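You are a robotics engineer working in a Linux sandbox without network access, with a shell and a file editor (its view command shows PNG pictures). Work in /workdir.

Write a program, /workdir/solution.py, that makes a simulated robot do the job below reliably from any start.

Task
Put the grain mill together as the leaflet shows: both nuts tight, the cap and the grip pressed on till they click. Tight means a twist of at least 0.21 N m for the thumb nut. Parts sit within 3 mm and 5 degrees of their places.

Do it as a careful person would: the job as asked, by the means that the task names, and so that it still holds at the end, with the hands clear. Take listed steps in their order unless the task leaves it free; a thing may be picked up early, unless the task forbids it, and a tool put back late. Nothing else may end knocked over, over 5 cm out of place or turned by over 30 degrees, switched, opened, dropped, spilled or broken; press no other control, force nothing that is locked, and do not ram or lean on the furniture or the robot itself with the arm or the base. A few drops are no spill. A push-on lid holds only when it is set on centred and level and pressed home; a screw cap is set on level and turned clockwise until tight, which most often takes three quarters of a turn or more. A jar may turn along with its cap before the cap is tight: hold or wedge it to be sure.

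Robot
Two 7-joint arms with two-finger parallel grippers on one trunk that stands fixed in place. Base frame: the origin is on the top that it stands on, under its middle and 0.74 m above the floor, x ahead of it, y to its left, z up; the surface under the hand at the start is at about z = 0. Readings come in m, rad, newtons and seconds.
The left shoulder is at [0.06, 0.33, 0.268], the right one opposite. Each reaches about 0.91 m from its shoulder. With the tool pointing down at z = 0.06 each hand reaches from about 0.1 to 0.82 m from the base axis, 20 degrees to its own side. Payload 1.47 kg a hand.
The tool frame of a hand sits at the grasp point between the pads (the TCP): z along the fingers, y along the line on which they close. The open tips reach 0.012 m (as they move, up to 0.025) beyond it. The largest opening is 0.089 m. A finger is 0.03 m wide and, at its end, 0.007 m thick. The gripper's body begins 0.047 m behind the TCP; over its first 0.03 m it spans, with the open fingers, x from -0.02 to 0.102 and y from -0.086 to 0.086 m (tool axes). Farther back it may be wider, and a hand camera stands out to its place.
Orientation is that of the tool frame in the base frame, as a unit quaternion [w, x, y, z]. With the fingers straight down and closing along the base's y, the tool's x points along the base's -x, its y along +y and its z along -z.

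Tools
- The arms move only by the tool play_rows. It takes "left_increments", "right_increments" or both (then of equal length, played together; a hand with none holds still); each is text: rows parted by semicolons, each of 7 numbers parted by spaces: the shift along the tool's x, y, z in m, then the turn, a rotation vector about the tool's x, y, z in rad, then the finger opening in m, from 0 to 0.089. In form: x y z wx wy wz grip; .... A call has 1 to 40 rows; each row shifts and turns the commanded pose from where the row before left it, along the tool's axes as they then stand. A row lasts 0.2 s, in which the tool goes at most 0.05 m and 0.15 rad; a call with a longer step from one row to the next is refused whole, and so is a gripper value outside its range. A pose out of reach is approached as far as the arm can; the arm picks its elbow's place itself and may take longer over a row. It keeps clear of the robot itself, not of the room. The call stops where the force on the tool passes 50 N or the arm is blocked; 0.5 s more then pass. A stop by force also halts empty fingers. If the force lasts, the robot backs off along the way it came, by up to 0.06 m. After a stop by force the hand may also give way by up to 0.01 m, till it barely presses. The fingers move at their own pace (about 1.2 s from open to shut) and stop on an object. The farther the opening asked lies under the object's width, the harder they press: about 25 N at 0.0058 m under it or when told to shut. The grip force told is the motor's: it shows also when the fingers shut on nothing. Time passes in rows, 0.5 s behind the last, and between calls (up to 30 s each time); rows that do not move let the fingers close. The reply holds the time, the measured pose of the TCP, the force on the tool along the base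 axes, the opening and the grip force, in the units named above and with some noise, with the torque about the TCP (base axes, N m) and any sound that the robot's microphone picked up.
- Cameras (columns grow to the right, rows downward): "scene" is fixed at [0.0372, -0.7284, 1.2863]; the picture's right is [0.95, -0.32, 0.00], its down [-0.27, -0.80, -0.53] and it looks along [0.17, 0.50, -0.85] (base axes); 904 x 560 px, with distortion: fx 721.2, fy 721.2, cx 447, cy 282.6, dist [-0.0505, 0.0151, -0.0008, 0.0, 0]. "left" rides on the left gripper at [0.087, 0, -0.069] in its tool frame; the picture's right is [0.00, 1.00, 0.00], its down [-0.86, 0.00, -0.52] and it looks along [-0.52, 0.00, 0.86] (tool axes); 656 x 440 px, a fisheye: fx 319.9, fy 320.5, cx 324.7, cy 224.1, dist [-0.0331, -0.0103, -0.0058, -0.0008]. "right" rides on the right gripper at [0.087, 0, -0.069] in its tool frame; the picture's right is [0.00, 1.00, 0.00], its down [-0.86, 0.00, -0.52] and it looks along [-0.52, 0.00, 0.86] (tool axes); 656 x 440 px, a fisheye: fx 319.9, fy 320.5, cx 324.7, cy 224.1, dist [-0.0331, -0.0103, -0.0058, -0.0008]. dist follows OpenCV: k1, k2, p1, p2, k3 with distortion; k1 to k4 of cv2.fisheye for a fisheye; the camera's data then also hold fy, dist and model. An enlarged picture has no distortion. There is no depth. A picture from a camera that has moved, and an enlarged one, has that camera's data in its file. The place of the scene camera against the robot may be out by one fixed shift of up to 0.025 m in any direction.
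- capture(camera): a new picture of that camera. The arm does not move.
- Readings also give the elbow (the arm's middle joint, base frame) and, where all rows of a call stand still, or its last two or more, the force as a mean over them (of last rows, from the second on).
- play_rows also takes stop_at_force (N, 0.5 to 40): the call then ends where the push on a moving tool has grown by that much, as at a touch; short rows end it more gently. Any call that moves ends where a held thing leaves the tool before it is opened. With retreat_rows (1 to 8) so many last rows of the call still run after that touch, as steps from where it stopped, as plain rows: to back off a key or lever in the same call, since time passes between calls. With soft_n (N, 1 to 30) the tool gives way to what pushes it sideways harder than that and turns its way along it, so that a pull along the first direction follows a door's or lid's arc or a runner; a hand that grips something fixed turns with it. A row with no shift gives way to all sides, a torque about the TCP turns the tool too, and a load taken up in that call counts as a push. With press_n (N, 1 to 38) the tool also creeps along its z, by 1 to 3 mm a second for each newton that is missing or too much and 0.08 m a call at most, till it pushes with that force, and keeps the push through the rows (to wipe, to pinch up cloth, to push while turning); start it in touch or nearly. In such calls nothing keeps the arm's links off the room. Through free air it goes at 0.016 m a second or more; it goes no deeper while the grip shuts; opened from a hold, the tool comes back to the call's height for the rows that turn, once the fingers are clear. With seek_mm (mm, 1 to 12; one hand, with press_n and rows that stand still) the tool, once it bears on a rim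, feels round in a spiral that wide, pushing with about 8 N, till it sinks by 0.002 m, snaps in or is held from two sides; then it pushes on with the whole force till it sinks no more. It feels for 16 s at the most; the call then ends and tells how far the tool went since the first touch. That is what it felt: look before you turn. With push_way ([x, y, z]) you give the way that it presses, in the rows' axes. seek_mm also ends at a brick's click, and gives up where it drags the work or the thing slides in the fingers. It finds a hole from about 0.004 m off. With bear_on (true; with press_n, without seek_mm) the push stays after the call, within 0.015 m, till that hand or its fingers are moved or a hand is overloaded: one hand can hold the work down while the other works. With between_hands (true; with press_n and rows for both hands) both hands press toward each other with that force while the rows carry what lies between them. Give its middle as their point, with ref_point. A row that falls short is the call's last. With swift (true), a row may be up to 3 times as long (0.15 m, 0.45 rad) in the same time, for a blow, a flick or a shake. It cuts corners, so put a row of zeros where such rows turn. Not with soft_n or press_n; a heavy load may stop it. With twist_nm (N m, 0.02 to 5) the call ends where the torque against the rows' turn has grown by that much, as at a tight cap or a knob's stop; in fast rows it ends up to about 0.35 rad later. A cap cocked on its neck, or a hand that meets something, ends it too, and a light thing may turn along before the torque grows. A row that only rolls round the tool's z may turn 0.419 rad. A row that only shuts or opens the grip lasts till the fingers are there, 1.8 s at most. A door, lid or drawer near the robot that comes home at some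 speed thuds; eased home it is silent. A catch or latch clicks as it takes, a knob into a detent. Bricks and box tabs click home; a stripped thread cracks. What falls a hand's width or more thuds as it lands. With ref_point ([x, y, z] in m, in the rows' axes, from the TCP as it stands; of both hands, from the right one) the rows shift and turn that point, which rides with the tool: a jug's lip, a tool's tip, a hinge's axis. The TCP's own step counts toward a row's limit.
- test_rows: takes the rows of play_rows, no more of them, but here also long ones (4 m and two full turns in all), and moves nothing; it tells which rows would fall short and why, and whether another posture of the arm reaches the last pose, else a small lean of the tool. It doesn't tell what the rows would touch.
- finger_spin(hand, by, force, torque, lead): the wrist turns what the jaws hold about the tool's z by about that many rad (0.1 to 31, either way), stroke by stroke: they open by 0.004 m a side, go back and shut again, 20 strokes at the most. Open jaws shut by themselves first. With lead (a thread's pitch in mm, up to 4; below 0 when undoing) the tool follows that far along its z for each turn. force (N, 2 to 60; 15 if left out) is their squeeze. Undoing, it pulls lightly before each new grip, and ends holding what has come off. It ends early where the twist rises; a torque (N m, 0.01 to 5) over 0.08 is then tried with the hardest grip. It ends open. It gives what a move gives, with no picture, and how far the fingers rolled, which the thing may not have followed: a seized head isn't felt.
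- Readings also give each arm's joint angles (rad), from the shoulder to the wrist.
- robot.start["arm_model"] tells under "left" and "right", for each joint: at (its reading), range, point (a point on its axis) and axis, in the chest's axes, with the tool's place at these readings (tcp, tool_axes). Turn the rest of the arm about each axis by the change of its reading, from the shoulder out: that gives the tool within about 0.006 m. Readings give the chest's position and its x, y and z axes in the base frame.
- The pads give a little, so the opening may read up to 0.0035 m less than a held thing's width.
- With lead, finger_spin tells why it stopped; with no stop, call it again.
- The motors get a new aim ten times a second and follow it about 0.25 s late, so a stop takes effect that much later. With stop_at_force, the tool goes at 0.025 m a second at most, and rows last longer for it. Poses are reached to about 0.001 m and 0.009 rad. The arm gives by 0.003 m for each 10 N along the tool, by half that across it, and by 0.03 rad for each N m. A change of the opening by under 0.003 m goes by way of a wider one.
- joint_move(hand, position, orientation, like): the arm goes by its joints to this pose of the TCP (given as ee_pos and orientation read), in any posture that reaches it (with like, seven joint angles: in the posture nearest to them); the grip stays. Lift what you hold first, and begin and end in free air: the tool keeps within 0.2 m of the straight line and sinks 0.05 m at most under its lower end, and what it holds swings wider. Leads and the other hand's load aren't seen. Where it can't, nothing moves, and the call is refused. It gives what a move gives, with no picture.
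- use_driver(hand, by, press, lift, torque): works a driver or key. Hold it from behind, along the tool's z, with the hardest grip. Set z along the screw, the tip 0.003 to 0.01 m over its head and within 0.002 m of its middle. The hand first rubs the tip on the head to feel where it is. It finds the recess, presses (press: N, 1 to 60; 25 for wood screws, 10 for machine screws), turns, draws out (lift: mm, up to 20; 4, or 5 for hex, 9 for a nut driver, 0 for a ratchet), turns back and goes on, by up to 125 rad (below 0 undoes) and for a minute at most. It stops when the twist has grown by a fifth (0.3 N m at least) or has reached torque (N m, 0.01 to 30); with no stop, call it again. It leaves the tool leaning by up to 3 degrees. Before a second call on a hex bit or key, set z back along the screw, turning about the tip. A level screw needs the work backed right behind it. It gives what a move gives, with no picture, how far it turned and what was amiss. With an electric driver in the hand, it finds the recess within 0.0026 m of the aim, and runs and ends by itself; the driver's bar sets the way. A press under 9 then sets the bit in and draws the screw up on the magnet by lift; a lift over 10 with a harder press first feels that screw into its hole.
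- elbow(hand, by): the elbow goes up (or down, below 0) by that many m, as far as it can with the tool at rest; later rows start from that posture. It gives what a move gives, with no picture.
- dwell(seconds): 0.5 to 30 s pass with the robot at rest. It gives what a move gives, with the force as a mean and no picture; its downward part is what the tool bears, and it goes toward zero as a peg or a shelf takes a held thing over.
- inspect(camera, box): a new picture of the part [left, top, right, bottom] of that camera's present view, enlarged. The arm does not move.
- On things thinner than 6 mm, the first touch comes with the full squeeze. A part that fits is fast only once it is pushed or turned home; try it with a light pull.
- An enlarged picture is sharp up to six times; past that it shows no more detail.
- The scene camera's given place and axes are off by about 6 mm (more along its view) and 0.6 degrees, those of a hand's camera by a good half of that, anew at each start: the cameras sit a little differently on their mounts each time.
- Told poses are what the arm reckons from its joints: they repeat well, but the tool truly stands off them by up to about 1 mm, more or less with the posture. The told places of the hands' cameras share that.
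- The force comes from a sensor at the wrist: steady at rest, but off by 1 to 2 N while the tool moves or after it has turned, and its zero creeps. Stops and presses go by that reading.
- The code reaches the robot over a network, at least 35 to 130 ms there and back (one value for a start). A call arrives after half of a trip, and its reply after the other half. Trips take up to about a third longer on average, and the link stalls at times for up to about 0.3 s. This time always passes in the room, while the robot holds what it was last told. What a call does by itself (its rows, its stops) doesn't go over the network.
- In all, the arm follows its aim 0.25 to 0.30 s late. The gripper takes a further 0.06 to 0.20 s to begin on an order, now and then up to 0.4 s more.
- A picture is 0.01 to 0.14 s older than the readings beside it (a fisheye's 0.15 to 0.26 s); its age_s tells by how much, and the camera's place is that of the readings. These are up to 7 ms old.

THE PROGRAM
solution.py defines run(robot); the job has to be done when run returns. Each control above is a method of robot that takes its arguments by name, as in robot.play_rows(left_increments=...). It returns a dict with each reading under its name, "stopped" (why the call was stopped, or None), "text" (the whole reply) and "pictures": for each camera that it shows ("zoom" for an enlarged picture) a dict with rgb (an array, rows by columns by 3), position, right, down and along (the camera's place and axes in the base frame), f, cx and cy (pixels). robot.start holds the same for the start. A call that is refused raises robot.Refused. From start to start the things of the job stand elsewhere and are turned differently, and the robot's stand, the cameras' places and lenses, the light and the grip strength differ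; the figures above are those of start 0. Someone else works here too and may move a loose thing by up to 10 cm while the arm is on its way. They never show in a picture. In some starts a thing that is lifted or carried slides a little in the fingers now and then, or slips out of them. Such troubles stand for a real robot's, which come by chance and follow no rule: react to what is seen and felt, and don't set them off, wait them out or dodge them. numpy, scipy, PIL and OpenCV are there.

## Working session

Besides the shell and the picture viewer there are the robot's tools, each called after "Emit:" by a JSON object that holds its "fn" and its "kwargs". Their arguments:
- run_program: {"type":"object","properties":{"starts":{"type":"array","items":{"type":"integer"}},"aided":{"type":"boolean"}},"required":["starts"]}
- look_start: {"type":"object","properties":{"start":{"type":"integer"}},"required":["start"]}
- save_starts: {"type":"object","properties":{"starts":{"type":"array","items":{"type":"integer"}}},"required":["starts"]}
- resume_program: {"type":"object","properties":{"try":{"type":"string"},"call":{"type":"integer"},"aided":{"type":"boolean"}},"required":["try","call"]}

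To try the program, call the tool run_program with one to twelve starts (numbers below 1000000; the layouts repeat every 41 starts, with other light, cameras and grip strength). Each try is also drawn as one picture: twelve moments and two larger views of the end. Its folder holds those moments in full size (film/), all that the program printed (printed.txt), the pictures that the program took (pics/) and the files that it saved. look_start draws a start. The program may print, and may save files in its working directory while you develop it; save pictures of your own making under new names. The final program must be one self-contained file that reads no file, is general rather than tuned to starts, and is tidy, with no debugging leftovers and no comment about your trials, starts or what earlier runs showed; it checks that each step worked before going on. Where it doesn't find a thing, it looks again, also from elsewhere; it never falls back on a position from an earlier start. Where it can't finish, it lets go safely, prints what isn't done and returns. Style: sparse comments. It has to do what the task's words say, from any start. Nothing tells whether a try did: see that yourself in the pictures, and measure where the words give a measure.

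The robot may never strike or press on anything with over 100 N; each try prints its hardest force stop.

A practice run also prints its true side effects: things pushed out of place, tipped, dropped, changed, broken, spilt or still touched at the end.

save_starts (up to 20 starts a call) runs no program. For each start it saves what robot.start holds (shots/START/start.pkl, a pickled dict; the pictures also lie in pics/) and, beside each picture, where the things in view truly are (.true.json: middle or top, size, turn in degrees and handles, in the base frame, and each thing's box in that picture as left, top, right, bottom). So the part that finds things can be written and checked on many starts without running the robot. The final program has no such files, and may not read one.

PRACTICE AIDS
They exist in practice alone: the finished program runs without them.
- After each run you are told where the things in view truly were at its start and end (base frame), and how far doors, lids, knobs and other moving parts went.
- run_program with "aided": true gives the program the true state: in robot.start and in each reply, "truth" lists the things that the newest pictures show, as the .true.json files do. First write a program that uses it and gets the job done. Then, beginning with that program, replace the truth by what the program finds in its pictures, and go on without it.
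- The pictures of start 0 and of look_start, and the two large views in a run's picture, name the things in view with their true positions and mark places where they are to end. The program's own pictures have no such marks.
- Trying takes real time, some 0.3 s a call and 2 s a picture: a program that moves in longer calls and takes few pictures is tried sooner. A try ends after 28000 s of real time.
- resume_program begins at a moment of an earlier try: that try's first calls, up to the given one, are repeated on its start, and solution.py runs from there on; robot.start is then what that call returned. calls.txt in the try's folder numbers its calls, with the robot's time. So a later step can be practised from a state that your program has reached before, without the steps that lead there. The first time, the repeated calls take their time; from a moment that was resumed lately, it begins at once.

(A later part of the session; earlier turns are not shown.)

```bash
cd /workdir; cat src/h_eyes.py src/d_vision.py
```

```text
# ---------------------------------------------------------------- finding things

RACK_PLACES = {'spindle': [shift(-85, 0, 10)], 'pillar': [shift(0, 0, 8), shift(75, 0, 8)],
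               'bridge bar': [shift(0, 60, 20)]}
LIKELY, SURE = 0.35, 0.58  # scores of a fit: the share of a part's edges that the picture shows


def promising(part, score):
    """Whether a fit is worth a closer look. A part that leans on something fits badly at first."""
    return score > (0.2 if part.strayed and part.vivid else LIKELY)


class Eyes:
    """Finds and measures things with the hand cameras."""

    def __init__(self, room):
        self.room, self.maybes = room, []

    def find_mill(self):
        room, mill = self.room, self.room.mill
        views = [View(arm.lens, arm) for arm in room.arms]
        for x, arm in itertools.product((330, 230, 430, None), room.arms):
            guesses = [search(view, mill, [mill.lying(300, 0, yaw) for yaw in range(-98, -81, 4)], 250, 2.5, 1)[0]
                       for view in views]
            score, guess = best_of(guesses)
            if score > 0.5:
                mill.pose = best_of([fit([view], mill.shape, guess, (9, 9, 0, 0, 0, 2), 3) for view in views])[1]
                return self.find_surroundings(views)
            if x:
                room.travel(cheapest(room.stances(arm, [[hand_at((x, 130 * arm.sign, 400))]])))
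                views.append(arm.capture())
        raise Trouble('the base of the mill was not found')

    def find_surroundings(self, views):
        """The two walls show as dark lines at the table's edge, the leaflet by its white margin."""
        room, origin = self.room, self.room.mill.pose[:3, 3]
        for axis, (out, along) in enumerate(itertools.permutations(np.eye(3)[:2])):
            line = np.arange(50, 400, 15)[:, None] * along
            offsets = origin + np.arange(330, 750, 4)[:, None] * out
            foot = contrast(views, np.vstack([line + 25 * out, line - 25 * out]), np.vstack([line, line]), offsets)[1]
            room.corner[axis] = foot[axis] - 15
            room.fixtures.append((Shape().box((0, 500), both(1500), (0, 1500)),
                                  shift(*room.corner[axis] * out) @ turn(z=90 * axis)))
        margins = [Shape().frame((-grow, 305 + grow), both(214 + grow), 0, 12).points for grow in (-4, 7)]
        offsets = origin + corners(np.arange(120, 290, 5), np.arange(-420, -40, 5), (0,))
        stands = [turn(z=yaw) @ turn(y=-59) for yaw in range(-12, 13, 3)]
        _, foot, stand = best_of([(*contrast(views, *(apply(stand, m) for m in margins), offsets), stand)
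                                  for stand in stands])
        room.fixtures.append((Shape().box((0, 315), both(224), (-150, 5)), shift(*foot) @ stand))

    def calibrate(self, arm):
        """Finds how the camera sits on the hand, from views of the mill's base from four sides."""
        room, mill = self.room, self.room.mill
        deck, views = apply(mill.pose, (0, 0, DECK)), []
        for yaw, tilt in ((45, 0), (135, 0), (225, 0), (315, 0), (0, 32)):
            hands = [(hand_at(deck, yaw + more, tilt), abs(more) / 15) for more in range(-45, 46, 15)]
            legs = [[hand @ shift(z=-back) for back in (230, 170)] for hand, _ in hands]
            costs = [cost + room.crowding(leg, OPEN, room.obstacles()) for leg, (_, cost) in zip(legs, hands)]
            with contextlib.suppress(Trouble):
                stance = cheapest(room.stances(arm, legs, costs))
                views.append(room.go(stance).zoom(deck + (0, 0, 30), 130))
                if yaw in (135, 315):
                    arm.move(stance.leg[1])
                    views.append(arm.zoom(deck + (0, 0, 30), 130))
        self.align(arm, views)

    def align(self, arm, views):
        mill, seen = self.room.mill, []
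        level = mill.lying(*mill.pose[:2, 3], heading(mill.pose))
        for view in views:
            guess = search(view, mill, [mill.pose @ turn(z=a) for a in (-1.5, 0, 1.5)], 25, 1.2, 1)[0][1]
            score, pose = fit([view], mill.shape, guess, (5, 5, 4, 1, 1, 2), 2)
            if score > 0.4:
                seen.append((view, inv(view.camera) @ pose))
        marks = corners(both(60), both(40), (DECK, 150))
        spread = (5, 5, 9, 0.6, 0.6, 0.6, 9, 9, 0.3, 0.03, 0.03, 2)

        def misses(v):
            gaps = [apply(view.tool @ MOUNT @ twist(v[:6]) @ local, marks) - apply(level @ twist(v[6:]), marks)
                    for view, local in seen]
            return np.r_[np.ravel(gaps), v / spread]

        def model(v):
            mount, base = MOUNT @ twist(rough[:6] + v[:6]), level @ twist(rough[6:] + v[6:12])
            return [inv(view.tool @ twist(w) @ mount) @ base for view, w in zip(views, v[12:].reshape(-1, 6))]

        if len(seen) < 4:
            raise Trouble(f'the {arm.side} camera could not be calibrated')
        rough = least_squares(misses, np.zeros(12), loss='soft_l1').x
        arm.mount = MOUNT @ twist(rough[:6])
        sights = [(view, *view.edges(mill.shape, level @ twist(rough[6:]))) for view in views]
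        play = [np.repeat((0.15, 0.03), 3) * (1 if lean(view.tool) > 170 else 3) for view in views]
        values = rough + adjust(sights, model, np.r_[spread, np.ravel(play)], narrowing(1))[0][:12]
        arm.mount, mill.pose = MOUNT @ twist(values[:6]), level @ twist(values[6:])
        arm.base = mill.pose

    def look_at(self, point, distance=300.0, side=None):
        """Brings a hand over the point, the camera toward side if one is asked for."""
        room, obstacles, stances = self.room, self.room.obstacles(), []
        legs, costs = [], []
        for yaw, tilt in itertools.product(range(0, 360, 30), (0, -15, -35, 15)):
            hand = hand_at(point, yaw, tilt) @ shift(z=-distance)
            ray = np.linspace(apply(hand, MOUNT[:3, 3]), point, 20)[:-4]
            cost = room.crowding([hand], OPEN, obstacles) + abs(tilt + 5) / 15
            cost += 5 * (distances(ray, obstacles, 9).min() < 8) + (0 if side is None else abs(wrap(yaw - side)) / 30)
            legs.append([hand])
            costs.append(cost)
        for arm in room.arms:
            stances += [s for s in room.stances(arm, legs, costs) if s.cost < np.inf]
        for stance in sorted(stances, key=lambda s: s.cost + 0.4 * norm(s.q - s.arm.q))[:3]:
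            with contextlib.suppress(Trouble):
                return room.go(stance)
        raise Trouble('no hand can look there')

    def judge(self, views, part, guess, width=1.0, propped=False):
        """Fits a loose part that lies flat or is propped up by something. Gives a score and its pose."""
        tip = 1.0 if part.name in RACK_PLACES else 0.1
        spread = (3, 3, 3, 3, 3, 9) if propped else (3, 3, 0.4, tip, tip, 9)
        pivot = guess if lean(guess) < 5 else shift(*part.focus(guess))
        play = 0.4 * (len(views) > 1)
        score, pose = fit(views, part.shape, guess, spread, width, pivot, self.room.obstacles(part), play)
        for weight, (colour, points) in [(0.6, (part.hue(pose), part.probes))] + [(0.5, part.mark)] * bool(part.mark):
            score *= 1 - weight + weight * max(view.colour_match(colour, apply(pose, points)) for view in views)
        return score, pose

    def examine(self, view, part, guess):
        """The best pose of the part near the guess, in any heading."""
        cell = float(np.clip(part.shape.radius / 45, 0.4, 1.2))
        poses = [guess, *(pose for _, pose in search(view, part, part.spins(guess, 4 * cell), 10, cell))]
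        poses += [pose @ turn(z=180) for pose in poses if part.period == 360 and lean(pose) < 5]
        return best_of([self.judge([view], part, pose, 2.5 * cell) for pose in poses])

    def grounded(self, view, part, pose, point):
        """Shifts the pose to where the part is seen at point and lies on what is under it."""
        middle, ray = apply(pose, part.shape.middle), view.camera[:3, 3] - point
        height = self.room.floor(point) + middle[2] - part.bottom(pose)
        return shift(*point + ray * (height - point[2]) / ray[2] - middle) @ pose

    def readings(self, view, part, guess):
        """Fits near the guess; for a part that has strayed, in each of the ways in which it can lie."""
        rests = part.rests if part.strayed and part.shape.radius < 60 else ()
        guesses = [guess, *(self.grounded(view, part, rest, apply(guess, part.shape.middle)) for rest in rests)]
        return [self.examine(view, part, pose) for pose in guesses]

    def likeliest(self, views, part, results):
        """A fit counts for more if it rests on more edges."""
        def evidence(result):
            return (result[0] - LIKELY) * sum(len(view.edges(part.shape, result[1])[0]) for view in views) ** 0.5
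        return max(results, key=evidence)

    def identify(self, arm, part, guess):
        view = self.close_up(arm, part, guess, 18)
        return self.likeliest([view], part, self.readings(view, part, guess))

    def triangulate(self, views, part, pose):
        """Fits a pose from the first view to all of them, at any height and slope if it does not lie flat."""
        middle = apply(pose, part.shape.middle)
        flat = self.grounded(views[0], part, part.flat(pose), middle)
        results = [self.judge(views, part, start, 1.5) for start in (flat, pose)]
        crowded = distances(apply(flat, part.shape.cloud), self.room.obstacles(part), 15).min() < 12
        if crowded and best_of(results)[0] < SURE + 0.1:
            score, propped = self.prop(views, part, pose)
            results.append((score - 0.05, propped))
        return best_of(results)

    def prop(self, views, part, pose):
        """Fits a part that leans on something: from guesses at many heights and slopes, then round the best."""
        middle, centre = apply(pose, part.shape.middle), shift(*part.shape.middle)
        size, ray = part.shape.high - part.shape.low, unit(views[0].camera[:3, 3] - middle)
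        axle = unit(np.cross(ray, pose[:3, np.argmax(size)]))
        starts = [shift(*middle + far * ray) @ turn(*pitch * axle) @ shift(*-middle) @ pose
                  for far in range(-8, 37, 4) for pitch in range(-20, 21, 5)]
        starts, results = starts + (carve(views, part, pose) if part.vivid else []), [(0.0, pose)]
        for _ in range(6):
            results += [self.judge(views, part, start, 2, True) for start in starts
                        if self.room.on_course(part, start) or -6 < part.bottom(start) < self.room.floor(middle) + 28
                        and min(abs(lean(start) - lean(rest)) for rest in part.rests) < 60]
            steps = self.room.random.normal(0, (2, 2, 3, *14 * (size / size.max()) ** 0.8), (16, 6))
            starts = [best_of(results)[1] @ centre @ twist(step) @ inv(centre) for step in steps]
        return best_of(results)

    def verify(self, part, guess):
        """Looks from close by, and from three sides if the part has strayed. Gives a score and its pose."""
        distance = 200 + part.shape.radius / 2
        arm = self.look_at(apply(guess, part.shape.middle), distance)
        views = [self.close_up(arm, part, guess, 18)]
        results, side = self.readings(views[0], part, guess), heading(arm.pose @ DOWN)
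        score, pose = self.likeliest(views, part, results)
        if not part.strayed or not promising(part, score):
            return score, pose
        for further in (120, 240):
            arm = self.look_at(apply(pose, part.shape.middle), distance, side + further)
            views.append(self.close_up(arm, part, pose, 25))
        results = [self.triangulate(views, part, pose) for score, pose in results if promising(part, score)]
        return self.likeliest(views, part, results)

    def free(self, part, pose):
        """False where the part would stand inside something else."""
        others = self.room.obstacles(part, self.room.rack)
        core = part.shape.middle + 0.8 * (part.shape.cloud[::3] - part.shape.middle)
        return np.mean(distances(apply(pose, core), others, 1) < 0) < 0.25 or self.room.on_course(part, pose)

    def in_sight(self, arm, part, pose, *ignored):
        """False if the part, at this pose, is outside the camera's view or behind something."""
        camera, size, point = arm.pose @ arm.mount, np.array(arm.lens['rgb'].shape[1::-1]), part.focus(pose)
        mates = self.room.assembly() if self.room.on_course(part, pose) else ()
        blockers = [*self.room.obstacles(part, *mates, *ignored), (gripper(round(arm.width)), arm.pose)]
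        framed = (abs(project(arm.lens, apply(inv(camera), point)) - size / 2) < size / 2 - 15).all()
        return framed and distances(np.linspace(camera[:3, 3], point, 80)[12:], blockers, 1).min() > 0

    def slid(self, view, part, score, guess):
        """The best fit of a lying rod along the line of the guess, either way round."""
        starts = [guess @ shift(z=along) for along in range(-30, 31, 10)]
        starts += [spun(start, part.focus(start), 180) for start in starts]
        fitness, pose = best_of([self.judge([view], part, start, 3) for start in starts])
        return (score + fitness) / 2, pose

    def hints(self, view, part, centre, reach):
        """Scores and poses of what looks like the part from afar."""
        room, hints = self.room, []
        cell = float(np.clip(part.shape.radius / 25, 1.4, 1.8 if part.strayed else 2.5))
        for rest, level in itertools.product(part.rests, (0, DECK)) if part.strayed else [(part.rests[0], 0)]:
            rod, found = part.hue(rest) == 'steel', []
            poses = part.spins(shift(z=level) @ part.lying(*centre[:2], rest=rest), (2 if rod else 3.5) * cell)
            for score, pose in search(view, part, poses, reach, cell, 14 if rod else 8):
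                step = room.floor(part.focus(pose)) - level if part.strayed else 0
                pose = shift(z=step) @ pose
                if abs(step) < 10 and self.free(part, pose) and self.in_sight(view.arm, part, pose, room.rack):
                    found.append(self.slid(view, part, score, pose) if rod else (score, pose))
            hints += sorted(found, key=lambda hint: -hint[0])[:5 if rod else 3]
        if part.strayed and part is next(other for other in room.parts if not other.fitted):
            hints += [(0.5, room.seat(part) @ shift(z=height)) for height in {0, *part.gates}]
        return hints + [(0.6, part.last)] * (part.last is not None)

    def scan(self, arm, centre, reach, wanted):
        """Searches round centre for those of the wanted things that have no pose."""
        view, doubts, known = arm.capture(), [], len(self.maybes)
        hints = [(score, part, pose) for part in wanted if part.pose is None
                 for score, pose in self.hints(view, part, centre, reach) if score > 0.45]
        for _, part, guess in sorted(hints, key=lambda hint: -hint[0]):
            if part.pose is None and self.free(part, guess) and self.in_sight(arm, part, guess, self.room.rack):
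< truncated lines 242-326 >
        def attempt(slide, swing, sag=0):
            start = arm.pose @ pads @ turn(x=sag) @ shift(*slide) @ turn(y=swing) @ inv(pads) @ arm.hold
            score, pose = fit([view], part.shape, start, spread, 1.2 + lopsided, arm.pose @ pads)
            if part.vivid and norm(slide) > 7:
                score -= 0.2 * ramp(view.colour_match(part.colour, apply(pose, part.probes)), 0.8, 0.4)
            return score - 0.03 * slide.any() - 0.015 * min(2, abs(swing) / step), pose

        drops, swings = np.arange(0, 10, 3)[:, None] * arm.pose[2, :3] * (-1, 0, -1), np.arange(-2, 3) * step
        near = itertools.product(apply(turn(y=-45), corners(range(-6, 7, 2), (0,), (-2.5, 0, 2.5))), swings)
        far = [*itertools.product(corners(range(-15, 16, 3), (0,), range(0, 25, 3)), 2 * swings),
               *itertools.product(drops, np.arange(-24, 25, 1.5 * step)),
               *itertools.product(drops, swings, (-8, -4, 4, 8))]
        sagged = itertools.product(corners((0,), (0,), range(-6, 19, 3)), swings[::2], range(-12, 13, 3))
        score, pose = best_of(itertools.starmap(attempt, itertools.product(drops, swings)))
        stages = [(sagged, SURE, 0.03)] * int(lopsided) + [(near, SURE + 0.08, 0.04), (far, SURE, 0.06)] * wide
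        for moves, enough, margin in stages:
            if score < enough + 0.15 * lopsided:
                better, moved = best_of(itertools.starmap(attempt, moves))
                score, pose = best_of([(score, pose), (better - margin, moved)])
        if score > LIKELY:
            arm.hold = inv(arm.pose) @ pose
        return score

    def sight_mill(self, arm, views):
        """Measures where the mill, with all that is on it, stands by this arm's present reckoning."""
        room, mill = self.room, self.room.mill
        score, pose = fit(views, mill.shape, arm.base, (0.7, 0.7, 0.5, 0.05, 0.05, 0.2), 1.2,
                          arm.base @ shift(z=DECK), room.obstacles(mill))
        change = (pose if score > LIKELY + 0.05 else arm.base) @ inv(mill.pose)
        for thing in room.assembly():
            thing.pose = change @ thing.pose
        return score

    def sight_fitted(self, part, views, spread=(0.5, 0.5, 1.5, 1.5, 1.5, 3)):
        spread = np.multiply(spread, (1, 1, 1, 1, 1, bool(part.period)))
        results = [fit(views, part.shape, start, spread, 1.2, start, self.room.obstacles(part))
                   for start in part.pose @ part.plays]
        score, pose = self.likeliest(views, part, results)
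        if score > LIKELY:
            part.pose = pose
        return score


# ---------------------------------------------------------------- vision

def ramp(values, low, high):
    return np.clip((values - low) / (high - low), 0, 1)


def colour_cast(rgb):
    """The camera's tint, taken from the grey table and walls."""
    log = np.log(rgb[:300:2, 80:-80:2].reshape(-1, 3) + 16.0)
    log -= log.mean(1, keepdims=True)
    cast = np.median(log, axis=0)
    for share in (70, 55, 40):
        away = norm(log - cast, axis=1)
        cast = np.median(log[away <= np.percentile(away, share)], axis=0)
    return cast


class View:
    """A hand camera's picture, with the pose of the hand that took it."""

    def __init__(self, picture, arm):
        self.arm, self.tool, self.fingers = arm, arm.pose.copy(), gripper(round(arm.width))
        self.lens = picture
        self.load = [(arm.load.shape, arm.pose @ arm.hold)] if arm.load else []
        self.size = np.array(picture['rgb'].shape[1::-1])
        self.log = cv2.GaussianBlur(np.log(picture['rgb'].astype(np.float32) + 16), (0, 0), 0.8)
        self.grain = max(0.012, 1.5 * float(np.median(norm(self.log[2::4, ::4] - self.log[:-2:4, ::4], axis=2))))

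    @property
    def camera(self):
        return self.tool @ self.arm.mount

    def pixels(self, points):
        return project(self.lens, apply(inv(self.camera), points))

    def edges(self, shape, pose, blockers=()):
        """The edge points and tangents of shape that this picture can show, in the shape's frame."""
        eye = self.camera[:3, 3]
        points, tangents, seen = shape.outline(apply(inv(pose), eye))
        world = apply(pose, points)
        uv = self.pixels(world)
        seen = seen & ((uv > 4) & (uv < self.size - 5)).all(1)
        load = [held for held in self.load if held[0] is not shape]
        for solid, place in ((shape, pose), (self.fingers, self.tool), *load, *blockers):
            back = inv(place)
            seen &= ~solid.hides(apply(back, eye), apply(back, world), 0.25 if solid is not self.fingers else -0.3)
        seen = np.flatnonzero(seen)
        if abs(pose[2, 2]) < 0.5:  # rims seen edge-on: points on the same spot count once
            seen = seen[np.unique((uv[seen] * norm(eye - pose[:3, 3]) / self.lens['f'] / 3).round(), True, axis=0)[1]]
        return points[seen], tangents[seen]

    def steps(self, uv, normals, reach):
        """Offsets (px) and strengths of the changes of colour across each edge point."""
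        along = np.arange(-reach - 2, reach + 3)
        grid = uv[:, None] + along[:, None] * normals[:, None]
        side = normals[:, None, ::-1] * (1, -1)
        profile = np.mean([sample(self.log, grid + k * side) for k in (-3, -1.5, 0, 1.5, 3)], axis=0)
        slope = norm(profile[:, 2:] - profile[:, :-2], axis=2) / 2
        a, b, c = slope[:, :-2], slope[:, 1:-1], slope[:, 2:]
        peak = (b >= a) & (b > c)
        offsets = along[2:-2] + peak * 0.5 * (a - c) / np.minimum(a - 2 * b + c, -1e-9)
        return offsets, peak * b * b / (b * b + self.grain ** 2)

    def tint(self, colour, log):
        """How much each pixel has the named colour, 0 to 1."""
        red, green, blue = np.moveaxis(log - self.arm.cast, -1, 0)
        a, b = red - green, green - blue
        if colour == 'wood':
            return ramp(a, 0.06, 0.12) * ramp(b, 0.06, 0.12) * ramp(b - 2.2 * a, 0.2, 0.05)
        if colour == 'brass':
            return ramp(b - 1.5 * a, 0.03, 0.15) * ramp(a, -0.12, -0.04) * ramp(b, 0.08, 0.2)
        if colour == 'red':
            return ramp(a - 2 * abs(b), 0.1, 0.25)
        if colour == 'green':
            return ramp(-a, 0.08, 0.16)
        neutral = ramp(np.hypot(a, b), 0.25, 0.15)
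        if colour == 'black':
            return neutral * ramp(np.median(self.log[::8, ::8, 1]) - green, 0.05, 0.4)
        return neutral if colour in ('grey', 'steel') else np.ones_like(a)

    def colour_match(self, colour, points):
        points = points[~self.fingers.hides(self.arm.mount[:3, 3], apply(inv(self.tool), points))]
        return float(self.tint(colour, sample(self.log, self.pixels(points)[None])).mean()) if len(points) else 0.5


def project(lens, points):
    across = np.maximum(norm(points[..., :2], axis=-1, keepdims=True), 1e-9)
    angle = np.arctan2(across, points[..., 2:])
    if lens.get('model') == 'fisheye':
        bent = angle * np.polyval([*lens['dist'][::-1], 1], np.minimum(angle, 1.1) ** 2)
    else:
        bent = np.tan(np.minimum(angle, 1.5))
    return points[..., :2] * (bent / across) * (lens['f'], lens.get('fy', lens['f'])) + (lens['cx'], lens['cy'])


def sample(image, uv):
    return cv2.remap(image, uv.astype(np.float32), None, cv2.INTER_LINEAR, borderMode=cv2.BORDER_REPLICATE)


def search(view, part, poses, reach, cell, count=3):
    """Slides each of the poses over the table by up to reach; gives the best (score, pose) pairs."""
    eye, centre = view.camera[:3, 3], part.focus(poses[0])
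    wide, radius = reach > 60, norm((apply(poses[0], part.shape.hull) - centre)[:, :2], axis=1).max()
    margin = int(1.3 * radius / cell) + 4 + (0 if wide else int(20 / cell))
    span = np.arange(-margin - int(reach / cell), margin + int(reach / cell) + 1) * cell
    plane = centre + np.stack(np.broadcast_arrays(span[None], span[:, None], 0), -1)
    coarse = cell * view.lens['f'] / norm(centre - eye)
    patch = sample(cv2.GaussianBlur(view.log, (0, 0), max(0.3, 0.35 * coarse)), view.pixels(plane))
    gy, gx = np.gradient(patch, axis=(0, 1))
    energy = (gx * gx + gy * gy).sum(2) + 0.06 ** 2
    colour = part.hue(poses[0])
    hue = view.tint(colour, patch)
    if wide and colour in ('steel', 'brass'):  # metal gleams
        gleam = ramp(cv2.morphologyEx(patch[..., 1], cv2.MORPH_TOPHAT, np.ones((int(20 / cell),) * 2)), 0.05, 0.3)
        hue = hue * gleam if colour == 'steel' else np.maximum(hue, 0.7 * gleam)
    field = np.dstack([(gx * gx - gy * gy).sum(2) / energy, 2 * (gx * gy).sum(2) / energy, hue]).astype(np.float32)

    def flatten(points):
        flat = points if wide else eye + (points - eye) * (centre[2] - eye[2]) / (points[:, 2:] - eye[2])
        return (flat - centre)[:, :2] / cell + margin

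    best, which = -9.0, 0
    for index, pose in enumerate(poses):
        if wide and not upright(pose):
            above = apply(inv(pose), centre + (0, 0, 1000))
            points, tangents, seen = part.shape.outline(above)
            seen &= ~part.shape.hides(above, points) & (abs(tangents @ pose[2, :3]) < 0.6)
            points, tangents, probes = points[seen], tangents[seen], part.probes
        elif wide:
            level = abs(part.shape.points[:, 2] - part.face) < 4.5
            points, tangents = part.shape.points[level], part.shape.tangents[level]
            probes = part.probes[abs(part.probes[:, 2] - part.face) < 15]
        else:
            (points, tangents), probes = view.edges(part.shape, pose), part.probes
        at = flatten(apply(pose, points))
        tx, ty = unit(flatten(apply(pose, points + 0.1 * tangents)) - at).T
        kernel = np.zeros((2 * margin + 1, 2 * margin + 1, 3), np.float32)
        for where, values in ((at, np.c_[ty * ty - tx * tx, -2 * tx * ty, 0 * tx]),
                              (flatten(apply(pose, probes)), np.tile((0, 0, 1), (len(probes), 1)))):
            inside = (abs(where - margin) < margin).all(1)
            u, v = where[inside].round().astype(int).T
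            np.add.at(kernel, (v, u), values[inside] * 0.5 / max(8, len(u)))
        score = cv2.matchTemplate(field, kernel, cv2.TM_CCORR)
        best, which = np.maximum(best, score), np.where(score > best, index, which)
    found = []
    for _ in range(count):
        v, u = np.unravel_index(best.argmax(), best.shape)
        found.append((float(best[v, u]), shift(span[u + margin], span[v + margin]) @ poses[which[v, u]]))
        cv2.circle(best, (int(u), int(v)), int((max(20, 0.4 * radius) if wide else 3) / cell) + 1, -9.0, -1)
    return found


def contrast(views, bright, dark, offsets):
    """The offset at which the bright points stand out most against the dark ones, with its score."""
    score = 0
    for view in views:
        a, b = (sample(view.log, view.pixels(offsets[:, None] + p)) - view.arm.cast for p in (bright, dark))
        score = score + np.tanh(4 * (a.min(2) - b.min(2))).mean(1) / len(views)
    return score.max(), offsets[score.argmax()]


def adjust(sights, model, spread, widths):
    """Least squares on edges. sights: (view, points, tangents); model(values) gives each sight's pose in
    its camera; spread: how far each value is expected to stray from 0; widths: search widths in mm.
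    Gives the values and, for each sight, the share of its edges that were met."""
    values, spread = np.zeros(len(spread)), np.asarray(spread, float)
    free = np.flatnonzero(spread)
    for width in widths:
        poses = model(values)
        nudged = [model(values + 0.01 * np.eye(len(values))[i]) for i in free]
        H, g, shares = np.diag(spread[free] ** -2.0), -values[free] / spread[free] ** 2, []
        for k, (view, points, tangents) in enumerate(sights):
            local = apply(poses[k], points)
            uv = project(view.lens, local)
            normals = unit(project(view.lens, apply(poses[k], points + 0.1 * tangents)) - uv)[:, ::-1] * (1, -1)
            scale = view.lens['f'] / np.median(local[:, 2])
            sigma = max(width * scale, 1.0)
            offsets, strengths = view.steps(uv, normals, int(2.5 * sigma) + 1)
            weights = strengths * np.exp(-0.5 * (offsets / sigma) ** 2)
            error, weight = offsets[np.arange(len(uv)), weights.argmax(1)], weights.max(1)
            J = np.array([((project(view.lens, apply(n[k], points)) - uv) * normals).sum(1) / 0.01 for n in nudged])
            trust = weight / max(sigma, 0.3 * scale) ** 2
            H, g = H + (J * trust) @ J.T, g + (J * trust) @ error
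            shares.append(float(weight.mean()))
        values[free] += np.linalg.solve(H, g)
    return values, shares


def narrowing(width):
    return np.r_[np.geomspace(width, 0.2, 8), 0.2, 0.2]


def fit(views, shape, pose, spread, width=1.5, pivot=None, blockers=(), play=0.0):
    """Moves pose till the shape's edges meet the pictures'. spread counts in the frame pivot;
    play is how far the views may disagree."""
    pivot = shift(*pose[:3, 3]) if pivot is None else pivot
    sights = [(view, *view.edges(shape, pose, blockers)) for view in views]
    sights = [sight for sight in sights if len(sight[1]) >= 10]
    if not sights:
        return 0.0, pose
    before, after = [inv(sight[0].camera) @ pivot for sight in sights], inv(pivot) @ pose

    def model(values):
        moved = twist(values[:6]) @ after
        return [shift(*aside) @ camera @ moved for camera, aside in zip(before, values[6:].reshape(-1, 2))]

    values, shares = adjust(sights, model, np.r_[spread, np.full(2 * len(sights), play)], narrowing(width))
    return float(np.mean(shares)), pivot @ twist(values[:6]) @ after


def carve(views, part, pose):
    """Poses near pose, at any slope, in which the part stays within patches of its colour in all views."""
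    middle, points = apply(pose, part.shape.middle), part.shape.cloud[::3] - part.shape.middle
    fields = []
    for view in views:
        outside = (view.tint(part.colour, view.log) < 0.5).astype(np.uint8)
        scale = norm(view.camera[:3, 3] - middle) / view.lens['f']
        fields.append(cv2.GaussianBlur(cv2.distanceTransform(outside, cv2.DIST_L2, 5), (0, 0), 2) * float(scale))

    def misses(values, start):
        world = middle + apply(twist(values) @ start, points)
        return np.ravel([sample(field, view.pixels(world)[None]) for field, view in zip(fields, views)])

    def slopes(values, start):
        return np.transpose([misses(values + step, start) - misses(values - step, start) for step in np.eye(6) / 2])

    results = []
    for yaw, tip in itertools.product(range(0, 360, 45), ((0, 0), (90, 0), (-90, 0), (180, 0), SIDE)):
        start = turn(z=yaw) @ turn(*tip)
        result = least_squares(misses, np.zeros(6), slopes, loss='soft_l1', x_scale=20, max_nfev=25, args=(start,))
        results.append((result.cost, shift(*middle) @ twist(result.x) @ start @ shift(*-part.shape.middle)))
    return [pose for _, pose in sorted(results, key=lambda result: result[0])[:12]]


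def best_of(results):
    return max(results, key=lambda result: result[0])
```

```bash
cd /workdir; sed -n 1,420p src/i_job.py
```

```text
# ---------------------------------------------------------------- the job

ON_SPINDLE = ('runner stone', 'feed worm', 'bridge bar', 'crank', 'spindle cap')
KEYED = ('runner stone', 'feed worm', 'crank')
DRAWER_OUT, DRAWER_HALF = 123, 70  # how far the drawer stands out before the slot, and when it is let go
PITCH, STROKE = 1.25, 170          # of the nuts' thread, and of the hand that turns them
AWKWARD = 16                       # cost of a pick above which the part is first moved to a better spot
TRIES = 16                         # for each part


def picking_legs(hand, part, pose):
    hang = hand[2, 3] - part.bottom(pose)
    if part.name in RACK_PLACES:
        nears = [shift(z=45) @ hand]
    else:
        nears = [hand @ shift(z=-back) for back in ((45,) if lean(hand) > 165 else (45, 140))]
    return [[raised(near, CRUISE - 15 + hang), near, hand] for near in nears]


def fitting_legs(hand, part, pose):
    if part.name == 'meal drawer':
        ways = [[shift(aside, -DRAWER_OUT, 230), shift(aside, -DRAWER_OUT - 3, 20),
                 shift(slant, -DRAWER_OUT - abs(slant) / 3, 0.8) @ turn(z=slant), shift(0, -DRAWER_HALF, 0.8)]
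                for aside, slant in ((0, 0), (-12, -3), (12, 3), (-45, -3), (45, 3))]
        return [[pose @ step @ inv(pose) @ hand for step in way] for way in ways]
    near = shift(z=part.gates[0] + 28) @ hand
    strokes = [hand @ turn(z=STROKE * k / 2) for k in (-1, 0, 1, 0)] * (part.name == 'thumb nut')
    return [[raised(shift(z=45) @ near, CRUISE - 15 + hand[2, 3] - pose[2, 3]), near, hand, *strokes]]


class Job:
    def __init__(self, robot):
        self.room = Room(robot)
        self.eyes = Eyes(self.room)
        self.snapped, self.mishaps = set(), (Trouble, robot.Refused, ValueError)

    def options(self, part, grasps, poses, make_legs):
        """For each arm and grasp, the best stance for the part at any of the poses."""
        room, obstacles, best = self.room, self.room.obstacles(part), {}
        mates = room.assembly() if room.on_course(part, poses[0]) else [room.rack] * (part.name in RACK_PLACES)
        cases = [(grasp, leg) for grasp in grasps for pose in poses for leg in make_legs(pose @ grasp.pose, part, pose)]
        costs = np.array([grasp.cost + room.crowding(leg, grasp.opening, obstacles) for grasp, leg in cases])
        for i in np.flatnonzero(costs < np.inf):
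            grasp, leg = cases[i]
            costs[i] += room.scraping(leg, apply(inv(grasp.pose), part.shape.cloud[::2]), room.obstacles(part, *mates))
            costs[i] += norm(leg[1][:2, 3] - leg[2][:2, 3]) / 60
            costs[i] += 9 * (not mates and room.screened(leg[1], part.focus(leg[2] @ inv(grasp.pose)), obstacles))
        for arm in room.arms * bool(cases):
            for (grasp, _), stance in zip(cases, room.stances(arm, [leg for _, leg in cases], costs)):
                if stance.cost < getattr(best.get((arm, grasp)), 'cost', np.inf):
                    best[arm, grasp] = stance
        return best

    def placings(self, part, grasps, make_legs=fitting_legs):
        return self.options(part, grasps, part.alike(self.room.seat(part)), make_legs)

    def barred(self, part):
        return not self.placings(part, part.grasps)

    def plan(self, part, pose):
        """The grasp and the two stances with which one hand takes the part from pose and fits it, or None."""
        grasps = part.grasps
        if not upright(pose):
            grasps = part.turnings(pose) if part.name == 'spindle' else []
        picks, places = self.options(part, grasps, part.alike(pose), picking_legs), self.placings(part, grasps)
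        plans = [(key[1], picks[key], places[key]) for key in picks if key in places]
        return min(plans, key=lambda plan: plan[1].cost + plan[2].cost, default=None)

    def workable(self, part, pose):
        if upright(pose) or part.name == 'spindle':
            return self.plan(part, pose)
        return self.options(part, part.turnings(pose), part.alike(pose), picking_legs)

    def free_spot(self, part, arm, grasp, choosy=True):
        """A stance for setting the part down where a hand can go on with it, or None. A part that is to lie
        on its side has its top toward the arm, or else across."""
        room = self.room
        front, left = room.corner
        spots = corners(np.arange(130, front - 130, 35), np.arange(left - 1080, left - 130, 35), (4,))
        space = distances(spots, [*room.obstacles(part), self.drawer_way()], 150) - part.shape.radius
        strain = abs(norm(spots[:, :2] - arm.chain.shoulder[:2], axis=1) - 380)
        order = np.argsort(ramp(strain, 60, 200) + ramp(space, 90, 20))
        fingers = apply(part.lying(0, 0, rest=grasp.rest) @ grasp.pose, gripper(grasp.opening).hull)
        lift = shift(z=np.clip(1 - fingers[:, 2].min(), 0, 6))
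        for (x, y, _), facing in itertools.product(spots[order][space[order] > 20][:48:3], (1.1, 0)):
            poses = [lift @ part.lying(x, y, yaw, grasp.rest) for yaw in range(0, 360, 20)]
            poses = [pose for pose in poses if abs(pose[:2, 2] @ unit(arm.chain.shoulder[:2] - (x, y)) - facing) < 0.3]
            stance = poses and self.options(part, [grasp], poses, picking_legs).get((arm, grasp))
            if stance and (not choosy or self.workable(part, part.flat(stance.leg[-1] @ inv(grasp.pose)))):
                return stance

    def drawer_way(self):
        drawer = self.room.parts[0]
        return Shape().box(both(65), (-80 if drawer.fitted else -215, -65), (0, 60)), self.room.mill.pose

    def move_aside(self, part, limit=np.inf):
        """Puts the part on a better spot, nearer to upright if it has fallen over. False if no hand can take it."""
        pose, grasps = part.pose, part.shiftings(part.pose) if lean(part.pose) > 17 else []
        if part.name != 'spindle':
            grasps += [*part.grasps, *part.holds] if upright(pose) else part.turnings(pose)
        picks, choosy = self.options(part, grasps, part.alike(pose), picking_legs), not self.barred(part)
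        for (arm, grasp), start in sorted(picks.items(), key=lambda pick: pick[1].cost)[:12]:
            goal = start.cost < limit and self.free_spot(part, arm, grasp, choosy)
            if goal:
                self.pick(part, grasp, start)
                self.set_down(goal)
                return True
        return False

    def make_room(self, part):
        """Moves the part, or else the nearest of its neighbours; if its seat is barred, what lies nearest to that."""
        barred = self.barred(part)
        cloud = apply(self.room.seat(part) if barred else part.pose, part.shape.cloud)
        gaps = {other: distances(cloud, [(other.shape, other.pose)], 99).min() for other in self.room.loose()}
        neighbours = sorted((other for other in gaps if gaps[other] < 90 and other is not part), key=gaps.get)
        movable = neighbours if barred and neighbours else [part, *neighbours]
        if not any(map(self.move_aside, movable)):
            self.nudge(movable[0])

    def clear_mill(self, part):
        """Moves other loose parts off the mill's deck and out of the drawer's way."""
        for other in self.room.loose():
            in_the_way = distances(apply(other.pose, other.shape.cloud), [self.drawer_way()], 1).min() < 0
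            if other is not part and (in_the_way or self.room.floor(other.focus(other.pose)) == DECK):
                self.move_aside(other)

    def nudges(self, part):
        """Legs for the shut fingers that take the part away from what it lies against, each with its cost and
        whether they draw it by its top instead of shoving it."""
        room, obstacles = self.room, self.room.obstacles(part)
        cloud, middle, bottom = apply(part.pose, part.shape.cloud), part.focus(part.pose), part.bottom(part.pose)
        top = cloud[np.argmax(cloud[:, 2] - 0.4 * norm((cloud - middle)[:, :2], axis=1))]

        def hindrance(way):
            return np.ptp(cloud @ way) / 15 - distances(cloud + 25 * way, obstacles, 30).mean()

        ways = sorted(ring(1, 0), key=hindrance)[:4]
        for (rank, way), yaw, tilt in itertools.product(enumerate(ways), range(0, 360, 90), (0, -25, 25, -45)):
            rear = cloud[np.argmin(cloud @ way + 2 * abs(np.cross(cloud - middle, way)[:, 2]))]
            starts = [(rear, back, bottom + up) for back in (11, 20, 34) for up in (2, 10) if bottom + up < rear[2] + 9]
            starts += [(top, -6 * (not tilt), top[2] - 1)] * (yaw % 180 == 0)
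            for point, back, tip in starts:
                x, y, _ = point - back * way
                hand = clasp(0, tip, np.degrees(np.arctan2(way[1], way[0])) + yaw, tilt, x, y, inset=0)
                leg = [raised(hand, CRUISE), hand, shift(*way * (40 + max(back, 5))) @ hand]
                own = 20 if point is top else room.crowding(leg[:2], 0, [(part.shape, part.pose)]) / 4
                yield leg, rank + abs(tilt) / 5 + own + room.crowding(leg, 0, obstacles), point is top

    def nudge(self, part):
        room = self.room
        if np.ptp(apply(part.pose, part.shape.hull)[:, 2]) > 80:
            raise Trouble('no hand can take it')
        legs, costs, by_top = zip(*self.nudges(part))
        drawing = {stance: top for arm in room.arms for stance, top in zip(room.stances(arm, legs, costs), by_top)}
        stance = cheapest(drawing)
        arm, (_, start, end) = room.go(stance), stance.leg
        arm.set_grip(0)
        arm.move(shift(z=35) @ start)
        if drawing[stance]:
            arm.move(shift(z=-3) @ start, step=2, stop_at_force=3)
            arm.press(4, between(arm.aim, end @ inv(start) @ arm.aim, 3))
        else:
            arm.move(start, end, step=3, stop_at_force=5)
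        arm.move(shift(z=45) @ arm.aim, step=10)
        raise Lost('it lies where no hand can take it')

    def set_down(self, stance):
        arm, part = self.room.go(stance), stance.arm.load
        self.eyes.sight_load(arm)
        pose = stance.leg[-1] @ inv(arm.grasp.pose)
        hand = pose @ inv(arm.hold)
        arm.move(shift(z=30) @ stance.leg[1])
        arm.move(stance.leg[1], shift(z=5) @ hand, shift(z=-3) @ hand, step=(5, 5, 1), stop_at_force=4)
        if norm(arm.pose[:3, 3] - hand[:3, 3]) > 6:
            raise Lost('something lies on the spot that was meant for it')
        self.release(arm)
        part.pose = part.flat(pose)
        arm.retreat()

    def take(self, part, grasp, stance):
        """Comes down to the part, looking at it twice, and grips it."""
        room, arm = self.room, self.room.go(stance)
        top, near, planned = stance.leg
        part.pose, approach = part.nearest(part.pose, planned @ inv(grasp.pose)), inv(planned) @ near
        with contextlib.suppress(Lost):
            self.eyes.track(arm, part)
        hand = part.pose @ grasp.pose
        if room.crowding([top, hand @ approach, hand], grasp.opening, room.obstacles(part)) == np.inf:
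            raise Trouble('the hand cannot get at it')
        if norm(rotvec(inv(planned) @ hand)) < 20:
            arm.grip = grasp.opening
            arm.move(hand @ approach)
            self.eyes.track(arm, part)
        hand = part.pose @ grasp.pose
        if norm(rotvec(inv(planned) @ hand)) >= 20:
            raise Trouble('it has been turned')
        if not arm.move(hand @ shift(*6 * unit(approach[:3, 3])), hand, step=(5, 1.5), stop_at_force=6):
            if norm(arm.pose[:3, 3] - hand[:3, 3]) > 3:
                raise Lost('the fingers met something on their way to it')
            arm.move(shift(z=1) @ arm.aim)
        arm.set_grip(grasp.width - 12)
        if not -4.2 < arm.width - grasp.width < 3:
            raise Lost('the fingers did not close on it')
        part.last = part.pose
        arm.load, arm.grasp, arm.hold, arm.clamp = part, grasp, inv(grasp.pose), arm.width

    def pick(self, part, grasp, stance):
        self.take(part, grasp, stance)
        top, near, hand = stance.leg
        stance.arm.move(stance.arm.aim @ inv(hand) @ near, top, step=(8, 35))

    def release(self, arm):
        arm.load = None
        arm.set_grip(arm.clamp + 12)
        arm.move(arm.aim @ shift(z=-45), step=10)

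    def course(self, part, seat):
        """Gives the part's pose at each height over its seat, to suit how its mate stands."""
        room, aside, twisted = self.room, np.zeros(3), 0.0
        if part.name in ON_SPINDLE:
            spindle = room.part('spindle').pose
            aside = (apply(spindle, (0, 0, 159)) - seat[:3, 3]) * (1, 1, 0)
            twisted = wrap(heading(spindle) - heading(seat), 90) * (part.name in KEYED)
        if part.name == 'crank grip':
            seat = shift(*apply(room.part('crank').pose, (75, 0, 43)) - (0, 0, 17) - seat[:3, 3]) @ seat
        return lambda height: (shift(*aside * ramp(height - part.gates[0], -30, -12))
                               @ seat @ shift(z=height) @ turn(z=twisted))

    def line_up(self, part, stance):
        """Comes down to just over the mate, measuring it and the held part. Gives the part's course."""
        room, eyes, arm = self.room, self.eyes, stance.arm
        way_round = part.nearest(UPRIGHT, inv(room.seat(part)) @ stance.leg[-1] @ inv(arm.grasp.pose))
        mouth = apply(room.seat(part), (0, 0, part.gates[0] - 10))
        views = [arm.zoom(apply(room.mill.pose, (0, 0, 100)), 125)]
        mate = room.part('crank' if part.name == 'crank grip' else 'spindle')
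        loose = part.name in (*ON_SPINDLE, 'crank grip')
        if loose:
            views.append(arm.zoom(mouth, 45))
        eyes.sight_load(arm)
        arm.move(room.seat(part) @ way_round @ shift(z=part.gates[0] + 28) @ inv(arm.hold))
        views.append(arm.zoom(mouth, 110 if part.shape.radius > 50 and not loose else 50))
        eyes.sight_mill(arm, views)
        if loose:
            eyes.sight_fitted(mate, views, (0.3, 0.3, 0.3, 0.7, 0.7, 2))
        eyes.sight_load(arm)
        return self.course(part, room.seat(part) @ way_round)

    def sink(self, arm, part, course):
        """Lowers the part along its course till it touches. Gives its height over the seat."""
        heights = [max(-2, self.height(arm, course))]
        while heights[-1] > -2.5:
            slow = any(-3.5 < heights[-1] - gate < 6 for gate in (*part.gates, 0))
            heights.append(heights[-1] - (1.2 if slow else 4))
        arm.move(*(course(height) @ inv(arm.hold) for height in heights[1:]), step=5, stop_at_force=5)
        return self.height(arm, course)

    def height(self, arm, course):
        return (arm.pose @ arm.hold)[2, 3] - course(0)[2, 3]

    def lower(self, arm, part, course, goal=1.5):
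        """Works the part down over its mate till it is no higher than goal."""
        if self.sink(arm, part, course) < goal:
            return
        for attempt in range(0 if part.name == 'spindle' else 4):
            self.eyes.sight_load(arm, wide=False)
            if attempt % 2 and part.period:
                swings = 5 * np.sin(np.linspace(0, 2 * np.pi, 17))
                arm.press(4, [arm.aim @ arm.hold @ turn(z=angle) @ inv(arm.hold) for angle in swings])
            elif self.height(arm, course) > goal:
                arm.press(8, seek_mm=3)
            self.eyes.sight_load(arm, wide=False)
            if self.sink(arm, part, course) < goal + 1.5:
                return
        for aside in np.vstack([np.zeros(3), ring(2, 0, n=6), ring(3.6, 0, n=10)]):
            arm.move(shift(z=4) @ arm.aim)
            self.eyes.sight_load(arm, wide=False)
            arm.move(shift(*aside) @ course(self.height(arm, course)) @ inv(arm.hold), step=1, stop_at_force=8)
            if self.sink(arm, part, lambda height: shift(*aside) @ course(height)) < goal + 1.5:
                return
        raise Trouble('it does not go down to its seat')

    def square_up(self, arm, part):
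        """Swings the crank to where the leaflet shows it: first a little past, for its play on the spindle."""
        if part.name not in ('crank', 'crank grip'):
            return
        mill, crank = self.room.mill.pose, self.room.part('crank')
        askew, before = wrap(heading(crank.pose) - heading(mill)), crank.pose
        if abs(askew) > 2:
            angles = [*np.linspace(0, askew + 3 * np.sign(askew), 15), askew]
            arm.move(*(spun(arm.aim, mill[:3, 3], -angle) for angle in angles), stop_at_force=6)
            crank.pose = spun(before, mill[:3, 3], -askew)

    def insert(self, arm, part, course):
        self.lower(arm, part, course)
        self.square_up(arm, part)
        self.release(arm)

    def slide_in(self, stance):
        """Sets the drawer on the apron and slides it half-way into its slot."""
        room, eyes, arm = self.room, self.eyes, stance.arm
        way = [inv(room.mill.pose) @ hand @ arm.hold for hand in stance.leg[1:]]
        eyes.sight_mill(arm, [arm.zoom(apply(room.mill.pose, (0, 0, 100)), 125)])
        eyes.sight_load(arm)
        arm.move(shift(z=55) @ room.mill.pose @ way[0] @ inv(arm.hold))
        eyes.sight_load(arm)
        over, mouth, inside = room.mill.pose @ way
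        if not arm.move(over @ inv(arm.hold), step=5, stop_at_force=6):
            raise Lost('something lies before the slot')
        for aside, up in itertools.product((0, 1.8, -1.8), (0, -1.2, 1.2)):
            offset = shift(*aside * room.mill.pose[:2, 0], up)
            arm.move(offset @ mouth @ inv(arm.hold), step=3, stop_at_force=10)
            if arm.move(offset @ inside @ inv(arm.hold), step=3, stop_at_force=6):
                self.release(arm)
                return arm.retreat()
            eyes.sight_load(arm)
        raise Trouble('it does not go into the slot')

    def push_stances(self, drawer):
        """Ways to push the drawer home: by its tab, or with shut fingers against the tab's end."""
        room, seat, tilts, cases = self.room, self.room.seat(drawer), (0, -25, 25, -45, 45), []
        for push in (*leaning(0, 26, tilts, (0, 180), 3, y=-83.6 - 7, inset=1),
                     *leaning(0, 20, (0,), both(90), y=-83.6 - 15), *leaning(7.8, 13, tilts, both(90), y=-82)):
            start = seat @ shift(0, -DRAWER_HALF - 11 * (not push.width)) @ push.pose
            for top in (start, shift(40, -start[1, 3] / 2) @ start):
                leg = [raised(top, CRUISE), shift(z=35) @ start, start, seat @ push.pose]
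                cases.append((push, leg, push.cost + room.crowding(leg, push.opening, room.obstacles(drawer))))
        pushes, legs, costs = zip(*cases)
        return {stance: push for arm in room.arms for stance, push in zip(room.stances(arm, legs, costs), pushes)}

    def push_home(self, drawer):
        room, seat, pushes = self.room, self.room.seat(drawer), self.push_stances(drawer)
        stance = cheapest(pushes)
        arm = room.go(stance)
        start, end = arm.base @ inv(room.mill.pose) @ stance.leg[2:]
        arm.grip = pushes[stance].opening * bool(pushes[stance].width)
        arm.move(shift(z=35) @ start)
        if not arm.move(start, step=5, stop_at_force=6):
            raise Lost('the fingers met something on their way to its tab')
        arm.set_grip(0)
        unhindered = arm.move(*(shift(*far * seat[:3, 1]) @ end for far in (-9, 9)), step=(5, 1), stop_at_force=8)
        short = (end - arm.pose)[:3, 3] @ seat[:3, 1]
        arm.set_grip(pushes[stance].opening * bool(pushes[stance].width))
        arm.move(*(shift(*-8 * seat[:2, 1], up) @ arm.aim for up in (0, 45)), step=10)
        if unhindered or short > 9:
            raise Trouble('it did not go in to its stop')
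        drawer.pose = seat
        self.confirm(arm, drawer, 2.5)

    def stroke(self, arm, part, course, sweep, step, torque):
        """Takes a new grip on the nut and turns it. True if its resistance rose to the torque."""
        height = max(0, part.pose[2, 3] - course(0)[2, 3])
        middle = course(height + 1.5) @ arm.grasp.pose
        arm.set_grip(arm.clamp + 8)
        arm.roll(-sweep / 2 - heading(inv(middle) @ arm.aim))
        arm.move(middle @ turn(z=-sweep / 2))
        idle = arm.torque
        arm.set_grip(arm.clamp - 8)
        resisted = not arm.roll(sweep, step, PITCH * (height > 0), twist_nm=max(0.15, torque + idle - arm.torque))
        part.pose = course(height - PITCH * (heading(inv(middle) @ arm.pose) + sweep / 2) / 360)
        return resisted

    def screw_on(self, arm, part, course):
        self.lower(arm, part, course, part.gates[-1] + 1.5)
        part.pose, arm.load = course(min(self.height(arm, course), part.gates[-1])), None
        stroke, torque, tight = functools.partial(self.stroke, arm, part, course), 0.3, 0
        for count in range(1, 31):
            if not stroke(STROKE, 22, 0.15):
                continue
            if part.pose[2, 3] - course(0)[2, 3] < 4:
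                tight += sum(stroke(60, 1.5, torque) for _ in range(2))
                if tight >= 2:
                    return self.release(arm)
                torque = max(0.225, torque - 0.02)
            elif stroke(60, 1.5, 0.15):
                for _ in range(count + 1):
                    stroke(-STROKE, 12, 1.0)
                raise Trouble('it jams on the thread')
        raise Trouble('it does not get tight')

    def click_on(self, arm, part, course):
        """Sets the part on, then presses on its top with shut fingers till it snaps."""
        arm.heard = ''
        self.lower(arm, part, course, 5)
        self.square_up(arm, part)
        course, over = self.course(part, self.room.seat(part)), arm.aim @ shift(z=-45)
        top = shift(*course(part.shape.high[2] + tip_reach(0))[:3, 3] - over[:3, 3]) @ over
        self.release(arm)
        arm.set_grip(0)
        if arm.move(shift(z=7) @ top, shift(z=-8) @ top, step=(5, 1), stop_at_force=4):
            part.lose()
            raise Lost('it did not stay on')
        for force in (14, 22, 32):
            arm.press(force, [arm.aim] * 6)
            if 'snap' in arm.heard:
                self.snapped.add(part)
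                break
        arm.move(over, step=10)
        arm.set_grip(OPEN)
        part.pose = course(0)
        if part not in self.snapped:
            raise Trouble('it does not click')

    def confirm(self, arm, part, tolerance=4.5):
        """Backs away and checks in pictures that the part sits in its place."""
        room, eyes, expected = self.room, self.eyes, part.pose
        views = [eyes.close_up(arm, part, expected)]
        arm.move(raised(shift(z=40) @ arm.aim, CRUISE))
        arm.set_grip(OPEN)
        for side in (None, 180, 90, 270):
            arm = eyes.look_at(part.focus(expected), 200, side) if side else arm
            views.append(eyes.close_up(arm, part, expected))
            score = eyes.sight_fitted(part, views[-2:])
            off, part.pose = inv(room.seat(part)) @ part.pose, expected
            if score > LIKELY and norm(off[:3, 3]) < tolerance and lean(off) < 4:
                part.pose, part.fitted = room.seat(part) @ turn(z=heading(off)), True
                return
        score, pose = eyes.prop(views[2:], part, expected)
        part.pose = pose if score > SURE else expected
        raise Lost('it is not in its place')
```

Emit:
{"fn": "save_starts", "kwargs": {"starts": [38,40,34]}}

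```text
shots/38: start.pkl, pics/000_scene.true.json, pics/000_right.true.json, pics/000_left.true.json
shots/40: start.pkl, pics/000_scene.true.json, pics/000_right.true.json, pics/000_left.true.json
shots/34: start.pkl, pics/000_scene.true.json, pics/000_right.true.json, pics/000_left.true.json
```

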